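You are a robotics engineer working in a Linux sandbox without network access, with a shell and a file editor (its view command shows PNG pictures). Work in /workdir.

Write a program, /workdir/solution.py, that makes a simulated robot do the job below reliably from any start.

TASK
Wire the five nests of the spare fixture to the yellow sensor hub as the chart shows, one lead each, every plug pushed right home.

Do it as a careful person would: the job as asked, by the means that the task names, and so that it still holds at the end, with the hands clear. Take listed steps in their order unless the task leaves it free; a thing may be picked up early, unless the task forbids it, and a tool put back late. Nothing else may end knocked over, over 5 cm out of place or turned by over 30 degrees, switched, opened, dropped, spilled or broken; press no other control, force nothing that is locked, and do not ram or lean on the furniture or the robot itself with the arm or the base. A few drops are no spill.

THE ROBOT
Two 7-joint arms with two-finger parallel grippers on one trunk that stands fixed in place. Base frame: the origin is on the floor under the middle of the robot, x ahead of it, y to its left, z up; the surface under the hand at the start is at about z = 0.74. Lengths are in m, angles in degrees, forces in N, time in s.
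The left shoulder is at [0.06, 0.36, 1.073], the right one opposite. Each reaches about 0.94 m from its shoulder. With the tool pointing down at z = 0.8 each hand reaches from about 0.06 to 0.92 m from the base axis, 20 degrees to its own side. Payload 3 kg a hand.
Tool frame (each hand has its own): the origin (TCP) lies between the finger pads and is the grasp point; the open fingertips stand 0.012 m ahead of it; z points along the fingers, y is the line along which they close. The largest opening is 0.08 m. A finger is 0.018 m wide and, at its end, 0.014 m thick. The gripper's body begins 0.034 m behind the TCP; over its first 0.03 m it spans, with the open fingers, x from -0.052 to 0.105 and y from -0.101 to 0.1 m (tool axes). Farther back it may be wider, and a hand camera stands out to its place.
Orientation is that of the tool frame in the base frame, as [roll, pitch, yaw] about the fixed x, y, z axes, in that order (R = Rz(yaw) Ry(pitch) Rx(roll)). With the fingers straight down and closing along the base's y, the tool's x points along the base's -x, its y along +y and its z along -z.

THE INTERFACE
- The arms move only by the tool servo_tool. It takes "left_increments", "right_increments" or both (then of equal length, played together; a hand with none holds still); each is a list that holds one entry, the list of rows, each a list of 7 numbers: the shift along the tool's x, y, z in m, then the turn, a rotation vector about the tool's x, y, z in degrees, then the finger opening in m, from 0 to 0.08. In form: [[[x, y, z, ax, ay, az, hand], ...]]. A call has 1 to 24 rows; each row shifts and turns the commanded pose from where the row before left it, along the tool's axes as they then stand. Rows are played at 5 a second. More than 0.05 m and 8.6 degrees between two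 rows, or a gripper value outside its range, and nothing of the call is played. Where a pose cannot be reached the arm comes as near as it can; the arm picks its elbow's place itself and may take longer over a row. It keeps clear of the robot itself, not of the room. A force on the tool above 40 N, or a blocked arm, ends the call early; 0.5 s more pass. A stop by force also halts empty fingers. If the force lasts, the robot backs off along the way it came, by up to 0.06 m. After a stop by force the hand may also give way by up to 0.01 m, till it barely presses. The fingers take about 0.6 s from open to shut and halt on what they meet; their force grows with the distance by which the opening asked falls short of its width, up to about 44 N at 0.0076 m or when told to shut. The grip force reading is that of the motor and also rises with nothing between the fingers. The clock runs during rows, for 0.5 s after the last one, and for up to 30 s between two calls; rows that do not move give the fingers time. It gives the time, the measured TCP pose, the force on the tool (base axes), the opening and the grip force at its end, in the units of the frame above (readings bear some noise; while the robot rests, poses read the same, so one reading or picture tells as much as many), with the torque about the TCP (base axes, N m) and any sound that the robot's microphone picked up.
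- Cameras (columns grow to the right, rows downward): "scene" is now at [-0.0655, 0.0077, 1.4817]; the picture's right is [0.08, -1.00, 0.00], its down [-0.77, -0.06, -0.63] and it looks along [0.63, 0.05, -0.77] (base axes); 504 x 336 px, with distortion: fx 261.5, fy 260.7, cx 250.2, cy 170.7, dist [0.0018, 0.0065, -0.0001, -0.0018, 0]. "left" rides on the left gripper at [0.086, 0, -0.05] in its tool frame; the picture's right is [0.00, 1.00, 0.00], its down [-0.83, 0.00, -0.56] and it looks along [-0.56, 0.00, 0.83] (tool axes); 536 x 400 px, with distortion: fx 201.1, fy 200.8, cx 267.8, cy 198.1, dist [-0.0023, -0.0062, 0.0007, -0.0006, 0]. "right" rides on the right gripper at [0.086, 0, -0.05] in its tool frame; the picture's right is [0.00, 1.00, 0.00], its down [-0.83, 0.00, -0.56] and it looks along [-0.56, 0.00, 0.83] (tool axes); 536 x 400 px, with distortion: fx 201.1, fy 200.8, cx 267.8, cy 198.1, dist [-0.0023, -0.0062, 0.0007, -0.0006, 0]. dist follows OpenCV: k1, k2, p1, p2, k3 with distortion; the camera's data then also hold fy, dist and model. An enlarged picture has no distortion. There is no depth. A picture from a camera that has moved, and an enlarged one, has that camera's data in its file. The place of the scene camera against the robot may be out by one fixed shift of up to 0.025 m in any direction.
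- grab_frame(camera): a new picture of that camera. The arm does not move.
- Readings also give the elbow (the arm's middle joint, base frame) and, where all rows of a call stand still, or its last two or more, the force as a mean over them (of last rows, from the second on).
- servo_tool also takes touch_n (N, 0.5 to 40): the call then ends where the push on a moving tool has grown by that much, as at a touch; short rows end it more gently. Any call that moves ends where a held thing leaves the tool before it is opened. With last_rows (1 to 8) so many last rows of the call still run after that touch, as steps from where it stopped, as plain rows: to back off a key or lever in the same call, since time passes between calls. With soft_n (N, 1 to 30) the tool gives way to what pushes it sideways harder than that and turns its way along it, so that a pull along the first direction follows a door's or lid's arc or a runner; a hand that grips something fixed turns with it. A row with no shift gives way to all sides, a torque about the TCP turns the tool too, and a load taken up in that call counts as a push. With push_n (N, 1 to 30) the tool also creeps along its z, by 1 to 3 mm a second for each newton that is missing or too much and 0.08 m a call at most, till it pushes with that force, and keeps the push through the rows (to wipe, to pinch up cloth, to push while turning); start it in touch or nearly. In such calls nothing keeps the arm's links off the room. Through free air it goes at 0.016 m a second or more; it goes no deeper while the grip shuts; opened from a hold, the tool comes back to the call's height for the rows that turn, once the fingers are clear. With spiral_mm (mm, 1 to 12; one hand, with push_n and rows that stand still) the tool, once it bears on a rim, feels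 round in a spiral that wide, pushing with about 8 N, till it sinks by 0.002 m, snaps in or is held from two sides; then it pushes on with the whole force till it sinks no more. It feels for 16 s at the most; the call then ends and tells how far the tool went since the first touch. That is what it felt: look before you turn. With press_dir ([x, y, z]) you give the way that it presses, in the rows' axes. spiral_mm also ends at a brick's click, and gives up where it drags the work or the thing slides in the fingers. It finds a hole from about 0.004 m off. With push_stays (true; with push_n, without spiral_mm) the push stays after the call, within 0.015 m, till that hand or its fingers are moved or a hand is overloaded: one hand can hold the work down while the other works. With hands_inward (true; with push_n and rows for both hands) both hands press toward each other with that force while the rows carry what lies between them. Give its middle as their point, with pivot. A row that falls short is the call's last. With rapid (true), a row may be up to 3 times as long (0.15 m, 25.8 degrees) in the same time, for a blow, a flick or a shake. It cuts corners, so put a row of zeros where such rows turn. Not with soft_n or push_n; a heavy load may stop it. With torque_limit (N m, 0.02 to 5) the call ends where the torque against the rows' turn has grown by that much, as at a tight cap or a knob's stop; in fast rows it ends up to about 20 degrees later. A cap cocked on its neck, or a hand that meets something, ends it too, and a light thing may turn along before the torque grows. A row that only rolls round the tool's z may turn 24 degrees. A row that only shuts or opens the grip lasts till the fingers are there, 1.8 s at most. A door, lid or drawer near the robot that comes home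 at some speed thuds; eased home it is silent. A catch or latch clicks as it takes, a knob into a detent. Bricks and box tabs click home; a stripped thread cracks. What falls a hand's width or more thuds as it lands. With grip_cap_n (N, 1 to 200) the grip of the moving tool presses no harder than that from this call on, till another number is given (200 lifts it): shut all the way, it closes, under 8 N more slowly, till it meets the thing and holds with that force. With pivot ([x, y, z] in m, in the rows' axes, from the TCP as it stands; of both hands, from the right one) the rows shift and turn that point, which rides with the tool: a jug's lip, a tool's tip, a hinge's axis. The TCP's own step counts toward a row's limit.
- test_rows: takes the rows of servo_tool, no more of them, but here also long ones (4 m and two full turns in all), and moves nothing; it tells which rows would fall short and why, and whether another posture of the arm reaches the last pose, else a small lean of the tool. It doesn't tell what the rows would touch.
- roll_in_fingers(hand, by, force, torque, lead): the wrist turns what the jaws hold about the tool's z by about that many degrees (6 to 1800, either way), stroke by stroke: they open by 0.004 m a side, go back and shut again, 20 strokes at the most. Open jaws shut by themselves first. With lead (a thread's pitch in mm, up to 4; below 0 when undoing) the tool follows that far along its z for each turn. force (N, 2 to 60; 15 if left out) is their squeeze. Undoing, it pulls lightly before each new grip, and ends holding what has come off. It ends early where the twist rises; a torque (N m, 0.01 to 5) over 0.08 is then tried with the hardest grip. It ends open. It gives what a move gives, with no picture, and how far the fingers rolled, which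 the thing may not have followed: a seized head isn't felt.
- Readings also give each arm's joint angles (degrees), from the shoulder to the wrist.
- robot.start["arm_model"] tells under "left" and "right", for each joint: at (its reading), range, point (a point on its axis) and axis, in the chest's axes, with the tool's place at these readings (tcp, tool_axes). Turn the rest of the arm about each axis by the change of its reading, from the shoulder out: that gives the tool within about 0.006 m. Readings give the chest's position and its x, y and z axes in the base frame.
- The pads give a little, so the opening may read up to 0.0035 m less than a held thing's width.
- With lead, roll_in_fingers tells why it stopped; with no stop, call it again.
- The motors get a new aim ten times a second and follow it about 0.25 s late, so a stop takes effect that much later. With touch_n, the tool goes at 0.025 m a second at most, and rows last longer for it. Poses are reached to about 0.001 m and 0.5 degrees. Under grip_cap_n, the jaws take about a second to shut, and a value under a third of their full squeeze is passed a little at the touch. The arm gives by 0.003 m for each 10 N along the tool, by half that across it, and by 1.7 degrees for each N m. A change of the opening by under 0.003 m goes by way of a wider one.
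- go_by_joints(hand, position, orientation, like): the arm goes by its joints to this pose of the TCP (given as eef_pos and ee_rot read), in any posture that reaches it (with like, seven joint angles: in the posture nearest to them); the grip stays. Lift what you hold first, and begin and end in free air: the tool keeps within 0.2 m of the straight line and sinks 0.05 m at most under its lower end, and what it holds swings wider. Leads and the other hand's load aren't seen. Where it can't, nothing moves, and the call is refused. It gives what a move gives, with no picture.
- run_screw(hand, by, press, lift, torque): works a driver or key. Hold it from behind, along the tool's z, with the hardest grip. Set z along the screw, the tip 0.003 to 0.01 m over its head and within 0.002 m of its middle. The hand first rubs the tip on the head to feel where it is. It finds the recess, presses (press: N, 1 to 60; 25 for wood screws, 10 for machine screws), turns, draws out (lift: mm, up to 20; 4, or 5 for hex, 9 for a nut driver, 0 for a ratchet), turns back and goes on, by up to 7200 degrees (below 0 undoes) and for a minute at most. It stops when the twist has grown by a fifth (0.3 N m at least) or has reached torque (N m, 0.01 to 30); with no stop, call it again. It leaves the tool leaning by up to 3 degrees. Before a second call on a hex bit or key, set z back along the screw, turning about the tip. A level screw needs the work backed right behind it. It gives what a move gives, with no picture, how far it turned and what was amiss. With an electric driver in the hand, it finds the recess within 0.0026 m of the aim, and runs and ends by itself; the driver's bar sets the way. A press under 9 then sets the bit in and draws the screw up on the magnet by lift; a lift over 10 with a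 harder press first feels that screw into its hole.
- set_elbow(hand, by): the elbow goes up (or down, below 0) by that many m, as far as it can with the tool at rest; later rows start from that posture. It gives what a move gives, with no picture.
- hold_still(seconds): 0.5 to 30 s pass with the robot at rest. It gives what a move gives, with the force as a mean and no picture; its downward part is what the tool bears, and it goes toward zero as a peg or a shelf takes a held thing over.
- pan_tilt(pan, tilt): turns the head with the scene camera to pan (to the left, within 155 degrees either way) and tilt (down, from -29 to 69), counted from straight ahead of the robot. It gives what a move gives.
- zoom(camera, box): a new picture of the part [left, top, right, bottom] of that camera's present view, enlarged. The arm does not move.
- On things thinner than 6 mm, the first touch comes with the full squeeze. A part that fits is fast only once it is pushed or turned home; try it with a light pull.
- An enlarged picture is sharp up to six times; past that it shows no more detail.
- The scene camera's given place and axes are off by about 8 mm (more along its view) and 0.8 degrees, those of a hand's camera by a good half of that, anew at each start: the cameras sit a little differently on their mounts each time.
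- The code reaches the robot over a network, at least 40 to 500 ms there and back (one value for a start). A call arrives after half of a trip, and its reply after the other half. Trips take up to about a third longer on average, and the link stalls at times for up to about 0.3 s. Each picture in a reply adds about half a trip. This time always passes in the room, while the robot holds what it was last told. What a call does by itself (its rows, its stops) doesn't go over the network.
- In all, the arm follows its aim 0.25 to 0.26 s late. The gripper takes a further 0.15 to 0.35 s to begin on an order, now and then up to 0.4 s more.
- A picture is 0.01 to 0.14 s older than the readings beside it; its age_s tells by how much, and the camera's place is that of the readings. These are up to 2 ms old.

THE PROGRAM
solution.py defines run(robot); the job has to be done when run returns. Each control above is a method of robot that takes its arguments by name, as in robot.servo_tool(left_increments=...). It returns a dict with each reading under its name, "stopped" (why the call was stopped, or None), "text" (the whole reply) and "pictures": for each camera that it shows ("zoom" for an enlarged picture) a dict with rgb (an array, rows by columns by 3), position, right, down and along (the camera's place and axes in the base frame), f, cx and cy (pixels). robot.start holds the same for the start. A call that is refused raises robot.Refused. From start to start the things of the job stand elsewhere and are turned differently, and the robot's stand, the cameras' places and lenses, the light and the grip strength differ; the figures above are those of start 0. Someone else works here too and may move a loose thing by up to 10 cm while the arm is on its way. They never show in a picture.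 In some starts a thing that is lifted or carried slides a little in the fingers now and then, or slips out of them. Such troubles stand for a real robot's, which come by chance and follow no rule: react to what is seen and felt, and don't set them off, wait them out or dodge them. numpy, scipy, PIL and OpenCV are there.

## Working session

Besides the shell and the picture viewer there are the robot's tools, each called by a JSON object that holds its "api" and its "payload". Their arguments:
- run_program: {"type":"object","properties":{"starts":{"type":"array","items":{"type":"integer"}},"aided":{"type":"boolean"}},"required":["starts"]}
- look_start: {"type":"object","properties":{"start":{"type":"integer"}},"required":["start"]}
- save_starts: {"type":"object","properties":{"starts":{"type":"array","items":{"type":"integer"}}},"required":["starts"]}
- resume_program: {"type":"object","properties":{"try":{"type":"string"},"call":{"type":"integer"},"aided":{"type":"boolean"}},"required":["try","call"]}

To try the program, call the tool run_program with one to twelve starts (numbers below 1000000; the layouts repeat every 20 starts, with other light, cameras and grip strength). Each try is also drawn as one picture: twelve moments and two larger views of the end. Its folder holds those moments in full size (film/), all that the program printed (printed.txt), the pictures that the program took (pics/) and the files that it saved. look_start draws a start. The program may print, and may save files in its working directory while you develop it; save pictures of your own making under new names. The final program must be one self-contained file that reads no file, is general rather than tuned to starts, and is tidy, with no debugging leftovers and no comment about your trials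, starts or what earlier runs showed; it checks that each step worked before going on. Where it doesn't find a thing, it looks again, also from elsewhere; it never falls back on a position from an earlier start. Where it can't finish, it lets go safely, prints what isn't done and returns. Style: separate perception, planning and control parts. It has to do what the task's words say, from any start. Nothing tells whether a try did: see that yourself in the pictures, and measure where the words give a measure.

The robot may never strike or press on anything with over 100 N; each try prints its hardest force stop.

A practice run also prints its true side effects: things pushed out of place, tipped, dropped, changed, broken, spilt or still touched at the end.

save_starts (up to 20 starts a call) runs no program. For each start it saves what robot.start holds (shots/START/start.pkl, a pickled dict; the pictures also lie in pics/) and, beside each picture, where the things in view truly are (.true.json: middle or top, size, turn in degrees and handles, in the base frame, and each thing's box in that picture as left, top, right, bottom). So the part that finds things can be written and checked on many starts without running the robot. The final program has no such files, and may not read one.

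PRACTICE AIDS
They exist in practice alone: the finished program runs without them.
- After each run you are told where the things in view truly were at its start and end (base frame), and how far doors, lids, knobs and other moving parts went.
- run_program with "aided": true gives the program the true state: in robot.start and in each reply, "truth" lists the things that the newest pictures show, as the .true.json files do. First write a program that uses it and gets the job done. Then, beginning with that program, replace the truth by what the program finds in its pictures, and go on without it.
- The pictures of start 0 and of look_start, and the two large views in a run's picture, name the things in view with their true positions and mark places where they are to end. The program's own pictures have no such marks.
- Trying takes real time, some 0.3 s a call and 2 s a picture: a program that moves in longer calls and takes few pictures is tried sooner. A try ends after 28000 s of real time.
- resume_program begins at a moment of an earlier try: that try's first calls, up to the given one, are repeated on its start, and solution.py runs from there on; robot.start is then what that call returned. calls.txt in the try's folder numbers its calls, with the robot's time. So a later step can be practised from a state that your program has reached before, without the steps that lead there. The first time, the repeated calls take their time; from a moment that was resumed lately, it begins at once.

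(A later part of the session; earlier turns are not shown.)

{"api": "run_program", "payload": {"starts": [201,202,204,208,209,216,218,219,220,223,227,230], "aided": false}}

```text
start 201: the program ran to its end; ended at 1555 s after 796 calls; force stops 1, the hardest at 40 N; side effects: none; picture: runs/030_start201/film.png
truly, at the start (base frame, m): sensor lead middle [0.566, 0.489, 0.743]; sensor plug middle [0.718, 0.439, 0.747], turned -114.0 degrees; sensor plug middle [0.648, 0.43, 0.747], turned -114.0 degrees; sensor lead middle [0.569, 0.302, 0.743]; sensor plug middle [0.712, 0.374, 0.747], turned -74.0 degrees; sensor plug middle [0.669, 0.318, 0.747], turned -68.0 degrees; sensor lead middle [0.567, 0.325, 0.745]; sensor plug middle [0.716, 0.264, 0.747], turned -106.0 degrees; sensor plug middle [0.637, 0.254, 0.748], turned -123.0 degrees; sensor lead middle [0.609, -0.326, 0.743]; sensor plug middle [0.756, -0.265, 0.747], turned -73.0 degrees; sensor plug middle [0.71, -0.317, 0.747], turned -73.0 degrees; sensor lead middle [0.618, -0.373, 0.744]; sensor plug middle [0.773, -0.374, 0.747], turned -119.0 degrees; sensor plug middle [0.703, -0.377, 0.748], turned -119.0 degrees; wiring chart middle [0.912, 0.091, 0.873], turned -104.0 degrees
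truly, at the end (base frame, m): sensor lead middle [0.481, -0.149, 0.871]; sensor plug middle [0.568, -0.226, 0.79], turned 169.0 degrees; sensor plug middle [0.484, -0.03, 0.79], turned -102.0 degrees; sensor lead middle [0.478, 0.028, 0.803]; sensor plug middle [0.568, 0.053, 0.79], turned 168.0 degrees; sensor plug middle [0.483, 0.079, 0.79], turned -101.0 degrees; sensor lead middle [0.556, -0.031, 0.844]; sensor plug middle [0.483, 0.024, 0.79], turned -105.0 degrees; sensor plug middle [0.568, -0.133, 0.79], turned -178.0 degrees; sensor lead middle [0.493, 0.053, 0.84]; sensor plug middle [0.483, -0.083, 0.79], turned -76.0 degrees; sensor plug middle [0.568, 0.146, 0.79], turned -2.0 degrees; sensor lead middle [0.489, -0.034, 0.808]; sensor plug middle [0.483, -0.138, 0.79], turned -77.0 degrees; sensor plug middle [0.568, -0.04, 0.79], turned 49.0 degrees
nest 3 to hub E: the lead is caught fast
All five leads are wired.

start 202: the program ran to its end; ended at 2694 s after 1233 calls; force stops 0; side effects: sw lead a on the floor; sw lead b on the floor; picture: runs/030_start202/film.png
truly, at the start (base frame, m): sensor lead middle [0.71, 0.384, 0.743]; sensor plug middle [0.866, 0.414, 0.747], turned -81.0 degrees; sensor plug middle [0.812, 0.37, 0.747], turned -81.0 degrees; sensor lead middle [0.503, 0.33, 0.743]; sensor plug middle [0.662, 0.347, 0.747], turned -89.0 degrees; sensor plug middle [0.602, 0.31, 0.747], turned -89.0 degrees; sensor lead middle [0.664, 0.337, 0.748]; sensor plug middle [0.811, 0.293, 0.747], turned -104.0 degrees; sensor plug middle [0.745, 0.272, 0.747], turned -104.0 degrees; sensor lead middle [0.701, -0.253, 0.743]; sensor plug middle [0.842, -0.184, 0.747], turned -74.0 degrees; sensor plug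 middle [0.794, -0.235, 0.747], turned -74.0 degrees; sensor lead middle [0.604, -0.237, 0.747]; sensor plug middle [0.753, -0.289, 0.747], turned -113.0 degrees; sensor plug middle [0.684, -0.299, 0.747], turned -113.0 degrees
truly, at the end (base frame, m): sensor lead middle [0.531, -0.033, 0.859]; sensor plug middle [0.618, -0.083, 0.79], turned 170.0 degrees; sensor plug middle [0.533, 0.074, 0.79], turned -123.0 degrees; sensor lead middle [0.382, 0.384, 0.006]; sensor lead middle [0.558, -0.008, 0.909]; sensor plug middle [0.533, -0.088, 0.79], turned -32.0 degrees; sensor plug middle [0.618, 0.01, 0.79], turned 147.0 degrees; sensor lead middle [0.552, 0.104, 0.874]; sensor plug middle [0.533, -0.034, 0.79], turned -44.0 degrees; sensor plug middle [0.618, 0.196, 0.79], turned 14.0 degrees; sensor lead middle [0.538, 0.098, 0.815]; sensor plug middle [0.617, 0.104, 0.792], turned -132.0 degrees; sensor plug middle [0.533, 0.128, 0.79], turned -143.0 degrees
nest 2 to hub A: a second lead has come up with the first
nest 1 to hub D: the lead is caught fast
nest 5 to hub C: the cable has no room round it
nest 5 to hub C: the cable has no room round it
nest 5 to hub C: the cable has no room round it
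nest 5 to hub C: the cable has no room round it
nest 5 to hub C: the cable has no room round it
nest 5 to hub C: the cable has no room round it
nest 5 to hub C: the cable has no room round it
nest 5 to hub C: the cable has no room round it
nest 5 to hub C: the cable has no room round it
nest 5 to hub C: the cable has no room round it
nest 5 to hub C: the lead is caught fast
nest 5 to hub C: the cable has no room round it
nest 5 to hub C: the cable has no room round it
nest 5 to hub C: the cable has no room round it
nest 5 to hub C: the cable has no room round it
nest 5 to hub C: the fingers missed the cable
nest 5 to hub C: the cable has no room round it
nest 5 to hub C: the lead is caught fast
Giving up, as too many steps have failed. Not done: nest 5 to hub C.

start 204: the program ran to its end; ended at 1678 s after 755 calls; force stops 0; side effects: none; picture: runs/030_start204/film.png
truly, at the start (base frame, m): sensor lead middle [0.593, 0.394, 0.745]; sensor plug middle [0.756, 0.385, 0.747], turned -98.0 degrees; sensor plug middle [0.682, 0.358, 0.747], turned -97.0 degrees; sensor lead middle [0.623, 0.328, 0.745]; sensor plug middle [0.777, 0.288, 0.747], turned -104.0 degrees; sensor plug middle [0.708, 0.275, 0.747], turned -108.0 degrees; sensor lead middle [0.573, 0.271, 0.743]; sensor plug middle [0.709, 0.187, 0.747], turned -128.0 degrees; sensor plug middle [0.64, 0.195, 0.747], turned -128.0 degrees; sensor lead middle [0.653, -0.281, 0.777]; sensor plug middle [0.779, -0.278, 0.747], turned -75.0 degrees; sensor plug middle [0.724, -0.329, 0.747], turned -75.0 degrees; sensor lead middle [0.478, -0.408, 0.743]; sensor plug middle [0.632, -0.451, 0.747], turned -111.0 degrees; sensor plug middle [0.563, -0.464, 0.747], turned -111.0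 degrees
truly, at the end (base frame, m): sensor lead middle [0.559, -0.035, 0.87]; sensor plug middle [0.568, 0.096, 0.79], turned 121.0 degrees; sensor plug middle [0.483, -0.134, 0.79], turned -11.0 degrees; sensor lead middle [0.532, 0.048, 0.815]; sensor plug middle [0.483, 0.028, 0.79], turned -110.0 degrees; sensor plug middle [0.568, 0.003, 0.79], turned -171.0 degrees; sensor lead middle [0.563, -0.183, 0.832]; sensor plug middle [0.568, -0.09, 0.79], turned 110.0 degrees; sensor plug middle [0.483, -0.188, 0.79], turned -8.0 degrees; sensor lead middle [0.497, -0.194, 0.888]; sensor plug middle [0.568, -0.276, 0.79], turned 47.0 degrees; sensor plug middle [0.483, -0.08, 0.79], turned -144.0 degrees; sensor lead middle [0.481, -0.103, 0.81]; sensor plug middle [0.568, -0.183, 0.79], turned 58.0 degrees; sensor plug middle [0.483, -0.025, 0.79], turned -167.0 degrees
nest 1 to hub D: from close by, the plug is gone or has no room round it
All five leads are wired.

start 208: the program ran to its end; ended at 1619 s after 758 calls; force stops 0; side effects: none; picture: runs/030_start208/film.png
truly, at the start (base frame, m): sensor lead middle [0.436, 0.404, 0.745]; sensor plug middle [0.595, 0.421, 0.747], turned -90.0 degrees; sensor plug middle [0.535, 0.384, 0.747], turned -88.0 degrees; sensor lead middle [0.597, 0.403, 0.746]; sensor plug middle [0.746, 0.438, 0.747], turned -73.0 degrees; sensor plug middle [0.699, 0.386, 0.747], turned -73.0 degrees; sensor lead middle [0.497, 0.357, 0.743]; sensor plug middle [0.653, 0.323, 0.747], turned -108.0 degrees; sensor plug middle [0.585, 0.307, 0.747], turned -108.0 degrees; sensor lead middle [0.596, -0.187, 0.766]; sensor plug middle [0.715, -0.283, 0.747], turned -129.0 degrees; sensor plug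 middle [0.646, -0.273, 0.747], turned -129.0 degrees; sensor lead middle [0.428, -0.324, 0.743]; sensor plug middle [0.588, -0.325, 0.747], turned -96.0 degrees; sensor plug middle [0.525, -0.355, 0.747], turned -96.0 degrees; wiring chart middle [0.883, 0.152, 0.873], turned -84.0 degrees
truly, at the end (base frame, m): sensor lead middle [0.552, 0.017, 0.844]; sensor plug middle [0.483, 0.074, 0.79], turned -99.0 degrees; sensor plug middle [0.568, -0.083, 0.79], turned 169.0 degrees; sensor lead middle [0.56, 0.058, 0.839]; sensor plug middle [0.568, 0.196, 0.79], turned 102.0 degrees; sensor plug middle [0.483, -0.034, 0.79], turned -11.0 degrees; sensor lead middle [0.487, -0.004, 0.818]; sensor plug middle [0.483, -0.088, 0.79], turned -12.0 degrees; sensor plug middle [0.568, 0.01, 0.79], turned 145.0 degrees; sensor lead middle [0.488, -0.091, 0.894]; sensor plug middle [0.568, -0.176, 0.79], turned 57.0 degrees; sensor plug middle [0.483, 0.02, 0.79], turned -124.0 degrees; sensor lead middle [0.561, 0.172, 0.828]; sensor plug middle [0.483, 0.128, 0.79], turned -168.0 degrees; sensor plug middle [0.568, 0.104, 0.79], turned 58.0 degrees
nest 4 to hub B: from close by, the plug is gone or has no room round it
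All five leads are wired.

start 209: the program ran to its end; ended at 1604 s after 750 calls; force stops 0; side effects: none; picture: runs/030_start209/film.png
truly, at the start (base frame, m): sensor lead middle [0.457, 0.335, 0.743]; sensor plug middle [0.617, 0.345, 0.747], turned -92.0 degrees; sensor plug middle [0.556, 0.311, 0.747], turned -92.0 degrees; sensor lead middle [0.54, 0.325, 0.747]; sensor plug middle [0.675, 0.248, 0.747], turned -119.0 degrees; sensor plug middle [0.604, 0.246, 0.747], turned -119.0 degrees; sensor lead middle [0.49, 0.192, 0.743]; sensor plug middle [0.65, 0.187, 0.747], turned -97.0 degrees; sensor plug middle [0.586, 0.159, 0.747], turned -97.0 degrees; sensor lead middle [0.442, -0.322, 0.743]; sensor plug middle [0.586, -0.392, 0.747], turned -121.0 degrees; sensor plug middle [0.516, -0.392, 0.747], turned -121.0 degrees; sensor lead middle [0.443, -0.562, 0.743]; sensor plug middle [0.586, -0.489, 0.747], turned -69.0 degrees; sensor plug middle [0.543, -0.545, 0.747], turned -69.0 degrees
truly, at the end (base frame, m): sensor lead middle [0.481, -0.248, 0.871]; sensor plug middle [0.568, -0.326, 0.79], turned 169.0 degrees; sensor plug middle [0.483, -0.13, 0.79], turned -102.0 degrees; sensor lead middle [0.467, -0.044, 0.837]; sensor plug middle [0.482, -0.183, 0.79], turned -12.0 degrees; sensor plug middle [0.568, 0.046, 0.79], turned 126.0 degrees; sensor lead middle [0.48, -0.081, 0.805]; sensor plug middle [0.568, -0.047, 0.79], turned 168.0 degrees; sensor plug middle [0.483, -0.022, 0.79], turned -102.0 degrees; sensor lead middle [0.555, -0.238, 0.869]; sensor plug middle [0.568, -0.14, 0.79], turned -169.0 degrees; sensor plug middle [0.483, -0.238, 0.79], turned -126.0 degrees; sensor lead middle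 [0.53, -0.128, 0.907]; sensor plug middle [0.568, -0.233, 0.79], turned 59.0 degrees; sensor plug middle [0.483, -0.076, 0.79], turned -166.0 degrees
All five leads are wired.

start 216: the program ran to its end; ended at 2177 s after 1007 calls; force stops 0; side effects: none; picture: runs/030_start216/film.png
truly, at the start (base frame, m): sensor lead middle [0.402, 0.323, 0.743]; sensor plug middle [0.559, 0.351, 0.747], turned -85.0 degrees; sensor plug middle [0.502, 0.31, 0.747], turned -85.0 degrees; sensor lead middle [0.459, 0.21, 0.743]; sensor plug middle [0.615, 0.243, 0.747], turned -83.0 degrees; sensor plug middle [0.56, 0.2, 0.747], turned -83.0 degrees; sensor lead middle [0.49, 0.152, 0.743]; sensor plug middle [0.65, 0.158, 0.747], turned -93.0 degrees; sensor plug middle [0.588, 0.125, 0.747], turned -93.0 degrees; sensor lead middle [0.428, -0.388, 0.748]; sensor plug middle [0.568, -0.386, 0.747], turned -115.0 degrees; sensor plug middle [0.498, -0.391, 0.747], turned -119.0 degrees; sensor lead middle [0.5, -0.452, 0.745]; sensor plug middle [0.659, -0.469, 0.747], turned -101.0 degrees; sensor plug middle [0.593, -0.492, 0.747], turned -102.0 degrees; wiring chart middle [0.84, -0.084, 0.873], turned -85.0 degrees
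truly, at the end (base frame, m): sensor lead middle [0.471, -0.162, 0.813]; sensor plug middle [0.433, -0.076, 0.79], turned -144.0 degrees; sensor plug middle [0.518, -0.233, 0.79], turned 169.0 degrees; sensor lead middle [0.504, -0.225, 0.821]; sensor plug middle [0.518, -0.14, 0.79], turned 145.0 degrees; sensor plug middle [0.433, -0.238, 0.79], turned -11.0 degrees; sensor lead middle [0.481, -0.001, 0.814]; sensor plug middle [0.433, -0.021, 0.79], turned -120.0 degrees; sensor plug middle [0.518, -0.047, 0.79], turned -172.0 degrees; sensor lead middle [0.513, -0.195, 0.839]; sensor plug middle [0.518, -0.326, 0.79], turned -147.0 degrees; sensor plug middle [0.433, -0.13, 0.79], turned -11.0 degrees; sensor lead middle [0.426, -0.054, 0.816]; sensor plug middle [0.518, 0.046, 0.79], turned -166.0 degrees; sensor plug middle [0.433, -0.184, 0.79], turned 100.0 degrees
nest 3 to hub E: the caught plug does not lie well in the fingers
nest 3 to hub E: from close by, no plug is seen to hang still
nest 2 to hub A: a second lead has come up with the first
nest 2 to hub A: from close by, the plug is gone or has no room round it
nest 4 to hub B: a move ended early: stopped in row 1 (left hand): the held thing left the tool; the commanded pose is now the measured one
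nest 4 to hub B: the caught plug does not lie well in the fingers
nest 4 to hub B: from close by, no plug is seen to hang still
nest 4 to hub B: the caught plug does not lie well in the fingers
nest 5 to hub C: from close by, the plug is gone or has no room round it
All five leads are wired.

start 218: the program ran to its end; ended at 2173 s after 1099 calls; force stops 0; side effects: none; picture: runs/030_start218/film.png
truly, at the start (base frame, m): sensor lead middle [0.629, 0.427, 0.743]; sensor plug middle [0.788, 0.441, 0.747], turned -90.0 degrees; sensor plug middle [0.728, 0.406, 0.747], turned -90.0 degrees; sensor lead middle [0.411, 0.387, 0.743]; sensor plug middle [0.565, 0.344, 0.747], turned -111.0 degrees; sensor plug middle [0.497, 0.332, 0.748], turned -110.0 degrees; sensor lead middle [0.42, 0.347, 0.744]; sensor plug middle [0.557, 0.26, 0.747], turned -126.0 degrees; sensor plug middle [0.482, 0.27, 0.747], turned -128.0 degrees; sensor lead middle [0.445, -0.354, 0.743]; sensor plug middle [0.598, -0.307, 0.747], turned -78.0 degrees; sensor plug middle [0.546, -0.354, 0.747], turned -78.0 degrees; sensor lead middle [0.402, -0.429, 0.743]; sensor plug middle [0.562, -0.416, 0.747], turned -91.0 degrees; sensor plug middle [0.501, -0.451, 0.747], turned -91.0 degrees; wiring chart middle [0.885, -0.007, 0.873], turned -79.0 degrees
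truly, at the end (base frame, m): sensor lead middle [0.474, 0.058, 0.833]; sensor plug middle [0.482, -0.084, 0.79], turned -14.0 degrees; sensor plug middle [0.568, 0.146, 0.79], turned 145.0 degrees; sensor lead middle [0.562, -0.019, 0.839]; sensor plug middle [0.483, 0.024, 0.79], turned -52.0 degrees; sensor plug middle [0.568, -0.133, 0.79], turned 33.0 degrees; sensor lead middle [0.492, -0.167, 0.863]; sensor plug middle [0.484, -0.03, 0.79], turned 10.0 degrees; sensor plug middle [0.568, -0.225, 0.79], turned -100.0 degrees; sensor lead middle [0.562, 0.12, 0.831]; sensor plug middle [0.483, 0.078, 0.79], turned -165.0 degrees; sensor plug middle [0.568, 0.053, 0.79], turned 58.0 degrees; sensor lead middle [0.509, -0.024, 0.819]; sensor plug middle [0.483, -0.138, 0.79], turned -80.0 degrees; sensor plug middle [0.568, -0.04, 0.79], turned 10.0 degrees
nest 3 to hub E: a second lead has come up with the first
nest 4 to hub B: a second lead has come up with the first
nest 4 to hub B: from close by, no plug is seen to hang still
nest 1 to hub D: the caught plug does not lie well in the fingers
nest 1 to hub D: from close by, no plug is seen to hang still
nest 1 to hub D: the caught plug does not lie well in the fingers
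nest 1 to hub D: a move ended early: out of reach
nest 5 to hub C: from close by, no plug is seen to hang still
All five leads are wired.

start 219: the program ran to its end; ended at 1419 s after 728 calls; force stops 0; side effects: none; picture: runs/030_start219/film.png
truly, at the start (base frame, m): sensor lead middle [0.518, 0.498, 0.745]; sensor plug middle [0.679, 0.508, 0.747], turned -91.0 degrees; sensor plug middle [0.615, 0.471, 0.747], turned -95.0 degrees; sensor lead middle [0.564, 0.443, 0.743]; sensor plug middle [0.717, 0.398, 0.747], turned -112.0 degrees; sensor plug middle [0.647, 0.386, 0.747], turned -112.0 degrees; sensor lead middle [0.581, 0.306, 0.743]; sensor plug middle [0.74, 0.295, 0.747], turned -99.0 degrees; sensor plug middle [0.675, 0.269, 0.747], turned -99.0 degrees; sensor lead middle [0.618, -0.233, 0.743]; sensor plug middle [0.776, -0.262, 0.747], turned -115.0 degrees; sensor plug middle [0.706, -0.269, 0.747], turned -115.0 degrees; sensor lead middle [0.668, -0.372, 0.743]; sensor plug middle [0.823, -0.336, 0.747], turned -82.0 degrees; sensor plug middle [0.769, -0.379, 0.747], turned -82.0 degrees; wiring chart middle [0.946, 0.126, 0.873], turned -101.0 degrees
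truly, at the end (base frame, m): sensor lead middle [0.577, -0.054, 0.873]; sensor plug middle [0.533, 0.02, 0.79], turned -100.0 degrees; sensor plug middle [0.619, -0.176, 0.79], turned 169.0 degrees; sensor lead middle [0.612, -0.082, 0.833]; sensor plug middle [0.618, 0.01, 0.79], turned 123.0 degrees; sensor plug middle [0.533, -0.088, 0.79], turned -12.0 degrees; sensor lead middle [0.579, -0.001, 0.813]; sensor plug middle [0.533, 0.074, 0.79], turned -121.0 degrees; sensor plug middle [0.618, -0.083, 0.79], turned -170.0 degrees; sensor lead middle [0.585, 0.071, 0.834]; sensor plug middle [0.618, 0.196, 0.79], turned -10.0 degrees; sensor plug middle [0.533, -0.034, 0.79], turned -36.0 degrees; sensor lead middle [0.557, 0.082, 0.816]; sensor plug middle [0.618, 0.103, 0.79], turned -123.0 degrees; sensor plug middle [0.533, 0.128, 0.79], turned -168.0 degrees
All five leads are wired.

start 220: the program ran to its end; ended at 1907 s after 814 calls; force stops 0; side effects: none; picture: runs/030_start220/film.png
truly, at the start (base frame, m): sensor lead middle [0.559, 0.531, 0.743]; sensor plug middle [0.706, 0.466, 0.747], turned -119.0 degrees; sensor plug middle [0.636, 0.464, 0.747], turned -119.0 degrees; sensor lead middle [0.446, 0.417, 0.743]; sensor plug middle [0.605, 0.398, 0.747], turned -102.0 degrees; sensor plug middle [0.538, 0.375, 0.747], turned -102.0 degrees; sensor lead middle [0.497, 0.335, 0.743]; sensor plug middle [0.656, 0.313, 0.747], turned -103.0 degrees; sensor plug middle [0.589, 0.292, 0.747], turned -103.0 degrees; sensor lead middle [0.613, -0.274, 0.743]; sensor plug middle [0.727, -0.17, 0.747], turned -52.0 degrees; sensor plug middle [0.702, -0.235, 0.747], turned -52.0 degrees; sensor lead middle [0.487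, -0.316, 0.743]; sensor plug middle [0.625, -0.396, 0.747], turned -126.0 degrees; sensor plug middle [0.556, -0.391, 0.747], turned -126.0 degrees
truly, at the end (base frame, m): sensor lead middle [0.508, 0.068, 0.852]; sensor plug middle [0.518, 0.196, 0.79], turned 122.0 degrees; sensor plug middle [0.433, -0.034, 0.79], turned -10.0 degrees; sensor lead middle [0.51, -0.086, 0.83]; sensor plug middle [0.518, 0.01, 0.79], turned 120.0 degrees; sensor plug middle [0.433, -0.088, 0.79], turned -10.0 degrees; sensor lead middle [0.428, -0.026, 0.81]; sensor plug middle [0.518, -0.083, 0.79], turned 175.0 degrees; sensor plug middle [0.433, 0.075, 0.79], turned -103.0 degrees; sensor lead middle [0.51, -0.063, 0.864]; sensor plug middle [0.518, -0.176, 0.79], turned -143.0 degrees; sensor plug middle [0.433, 0.02, 0.79], turned 11.0 degrees; sensor lead middle [0.51, 0.172, 0.829]; sensor plug middle [0.433, 0.128, 0.79], turned -168.0 degrees; sensor plug middle [0.518, 0.103, 0.79], turned 62.0 degrees
nest 5 to hub C: from close by, the plug is gone or has no room round it
nest 5 to hub C: from close by, the plug is gone or has no room round it
All five leads are wired.

start 223: the program ran to its end; ended at 1890 s after 835 calls; force stops 0; side effects: none; picture: runs/030_start223/film.png
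truly, at the start (base frame, m): sensor lead middle [0.711, 0.405, 0.743]; sensor plug middle [0.871, 0.408, 0.747], turned -94.0 degrees; sensor plug middle [0.808, 0.377, 0.747], turned -94.0 degrees; sensor lead middle [0.553, 0.386, 0.743]; sensor plug middle [0.706, 0.341, 0.747], turned -111.0 degrees; sensor plug middle [0.637, 0.33, 0.747], turned -111.0 degrees; sensor lead middle [0.602, 0.266, 0.743]; sensor plug middle [0.761, 0.288, 0.747], turned -88.0 degrees; sensor plug middle [0.702, 0.249, 0.747], turned -88.0 degrees; sensor lead middle [0.707, -0.324, 0.743]; sensor plug middle [0.845, -0.244, 0.747], turned -65.0 degrees; sensor plug middle [0.806, -0.302, 0.747], turned -65.0 degrees; sensor lead middle [0.559, -0.378, 0.743]; sensor plug middle [0.703, -0.448, 0.747], turned -121.0 degrees; sensor plug middle [0.633, -0.448, 0.747], turned -121.0 degrees
truly, at the end (base frame, m): sensor lead middle [0.557, 0.048, 0.883]; sensor plug middle [0.533, -0.084, 0.79], turned -9.0 degrees; sensor plug middle [0.618, 0.146, 0.79], turned 81.0 degrees; sensor lead middle [0.586, 0.111, 0.837]; sensor plug middle [0.533, 0.078, 0.79], turned -101.0 degrees; sensor plug middle [0.618, 0.053, 0.79], turned 171.0 degrees; sensor lead middle [0.62, -0.133, 0.832]; sensor plug middle [0.618, -0.04, 0.79], turned 81.0 degrees; sensor plug middle [0.533, -0.138, 0.79], turned 10.0 degrees; sensor lead middle [0.594, -0.018, 0.898]; sensor plug middle [0.618, -0.133, 0.79], turned 81.0 degrees; sensor plug middle [0.533, 0.024, 0.79], turned -169.0 degrees; sensor lead middle [0.615, -0.109, 0.878]; sensor plug middle [0.533, -0.03, 0.79], turned -169.0 degrees; sensor plug middle [0.618, -0.226, 0.79], turned 72.0 degrees
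nest 1 to hub D: the plug has shifted in the fingers
nest 1 to hub D: a move ended early: stopped in row 18 (left hand): the held thing left the tool; the commanded pose is now the measured one
nest 1 to hub D: from close by, no plug is seen to hang still
All five leads are wired.

start 227: the program ran to its end; ended at 1750 s after 796 calls; force stops 0; side effects: none; picture: runs/030_start227/film.png
truly, at the start (base frame, m): sensor lead middle [0.549, 0.463, 0.743]; sensor plug middle [0.705, 0.495, 0.747], turned -84.0 degrees; sensor plug middle [0.65, 0.453, 0.747], turned -84.0 degrees; sensor lead middle [0.61, 0.344, 0.743]; sensor plug middle [0.748, 0.424, 0.747], turned -65.0 degrees; sensor plug middle [0.709, 0.367, 0.747], turned -65.0 degrees; sensor lead middle [0.686, 0.306, 0.746]; sensor plug middle [0.836, 0.348, 0.747], turned -74.0 degrees; sensor plug middle [0.788, 0.297, 0.747], turned -74.0 degrees; sensor lead middle [0.59, -0.179, 0.749]; sensor plug middle [0.726, -0.255, 0.747], turned -120.0 degrees; sensor plug middle [0.655, -0.257, 0.747], turned -120.0 degrees; sensor lead middle [0.638, -0.36, 0.743]; sensor plug middle [0.798, -0.365, 0.747], turned -97.0 degrees; sensor plug middle [0.734, -0.393, 0.747], turned -97.0 degrees
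truly, at the end (base frame, m): sensor lead middle [0.575, -0.025, 0.815]; sensor plug middle [0.668, -0.083, 0.79], turned 169.0 degrees; sensor plug middle [0.583, 0.075, 0.79], turned -98.0 degrees; sensor lead middle [0.684, 0.127, 0.827]; sensor plug middle [0.583, 0.128, 0.79], turned -57.0 degrees; sensor plug middle [0.667, 0.103, 0.79], turned -10.0 degrees; sensor lead middle [0.632, -0.058, 0.88]; sensor plug middle [0.583, 0.02, 0.79], turned -74.0 degrees; sensor plug middle [0.668, -0.176, 0.79], turned 172.0 degrees; sensor lead middle [0.648, 0.069, 0.845]; sensor plug middle [0.668, 0.196, 0.79], turned 10.0 degrees; sensor plug middle [0.583, -0.034, 0.79], turned -37.0 degrees; sensor lead middle [0.65, 0.021, 0.82]; sensor plug middle [0.584, -0.088, 0.79], turned -124.0 degrees; sensor plug middle [0.668, 0.01, 0.79], turned -169.0 degrees
nest 3 to hub E: the lead has slipped out
nest 1 to hub D: from close by, no plug is seen to hang still
All five leads are wired.

start 230: the program ran to its end; ended at 1579 s after 756 calls; force stops 0; side effects: none; picture: runs/030_start230/film.png
truly, at the start (base frame, m): sensor lead middle [0.562, 0.442, 0.743]; sensor plug middle [0.722, 0.447, 0.747], turned -94.0 degrees; sensor plug middle [0.659, 0.415, 0.747], turned -94.0 degrees; sensor lead middle [0.44, 0.362, 0.743]; sensor plug middle [0.599, 0.344, 0.747], turned -102.0 degrees; sensor plug middle [0.533, 0.321, 0.747], turned -102.0 degrees; sensor lead middle [0.523, 0.291, 0.743]; sensor plug middle [0.682, 0.277, 0.747], turned -102.0 degrees; sensor plug middle [0.616, 0.255, 0.747], turned -102.0 degrees; sensor lead middle [0.522, -0.287, 0.743]; sensor plug middle [0.682, -0.294, 0.747], turned -103.0 degrees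; sensor plug middle [0.616, -0.316, 0.747], turned -103.0 degrees; sensor lead middle [0.496, -0.384, 0.743]; sensor plug middle [0.655, -0.389, 0.747], turned -97.0 degrees; sensor plug middle [0.591, -0.417, 0.747], turned -97.0 degrees; wiring chart middle [0.849, -0.052, 0.873], turned -95.0 degrees
truly, at the end (base frame, m): sensor lead middle [0.427, 0.057, 0.822]; sensor plug middle [0.433, -0.084, 0.79], turned -11.0 degrees; sensor plug middle [0.518, 0.146, 0.79], turned 146.0 degrees; sensor lead middle [0.425, 0.024, 0.803]; sensor plug middle [0.518, 0.053, 0.79], turned 169.0 degrees; sensor plug middle [0.433, 0.078, 0.79], turned -101.0 degrees; sensor lead middle [0.44, -0.04, 0.83]; sensor plug middle [0.433, -0.138, 0.79], turned -2.0 degrees; sensor plug middle [0.518, -0.04, 0.79], turned 125.0 degrees; sensor lead middle [0.51, -0.104, 0.866]; sensor plug middle [0.433, -0.03, 0.79], turned 172.0 degrees; sensor plug middle [0.518, -0.226, 0.79], turned 94.0 degrees; sensor lead middle [0.488, -0.013, 0.897]; sensor plug middle [0.518, -0.133, 0.79], turned 58.0 degrees; sensor plug middle [0.433, 0.024, 0.79], turned -169.0 degrees
nest 5 to hub C: from close by, the plug is gone or has no room round it
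All five leads are wired.
```

```bash
cd /workdir && ls runs/030_start202 runs/030_start202/film | head -40 && ls runs/030_start202/pics | wc -l && cat runs/030_start202/printed.txt && head -5 runs/030_start202/calls.txt
```

```text
runs/030_start202:
calls.txt
film
film.png
pics
printed.txt
solution.py

runs/030_start202/film:
00_0s.png
01_45s.png
02_123s.png
03_206s.png
04_426s.png
05_680s.png
06_938s.png
07_1155s.png
08_1592s.png
09_1960s.png
10_2555s.png
11_2694s.png
594
nest 2 to hub A: a second lead has come up with the first
nest 1 to hub D: the lead is caught fast
nest 5 to hub C: the cable has no room round it
nest 5 to hub C: the cable has no room round it
nest 5 to hub C: the cable has no room round it
nest 5 to hub C: the cable has no room round it
nest 5 to hub C: the cable has no room round it
nest 5 to hub C: the cable has no room round it
nest 5 to hub C: the cable has no room round it
nest 5 to hub C: the cable has no room round it
nest 5 to hub C: the cable has no room round it
nest 5 to hub C: the cable has no room round it
nest 5 to hub C: the lead is caught fast
nest 5 to hub C: the cable has no room round it
nest 5 to hub C: the cable has no room round it
nest 5 to hub C: the cable has no room round it
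nest 5 to hub C: the cable has no room round it
nest 5 to hub C: the fingers missed the cable
nest 5 to hub C: the cable has no room round it
nest 5 to hub C: the lead is caught fast
Giving up, as too many steps have failed. Not done: nest 5 to hub C.
1 5.1 s servo_tool
2 5.4 s grab_frame
3 10.5 s servo_tool
4 12.0 s hold_still
5 12.2 s grab_frame
```

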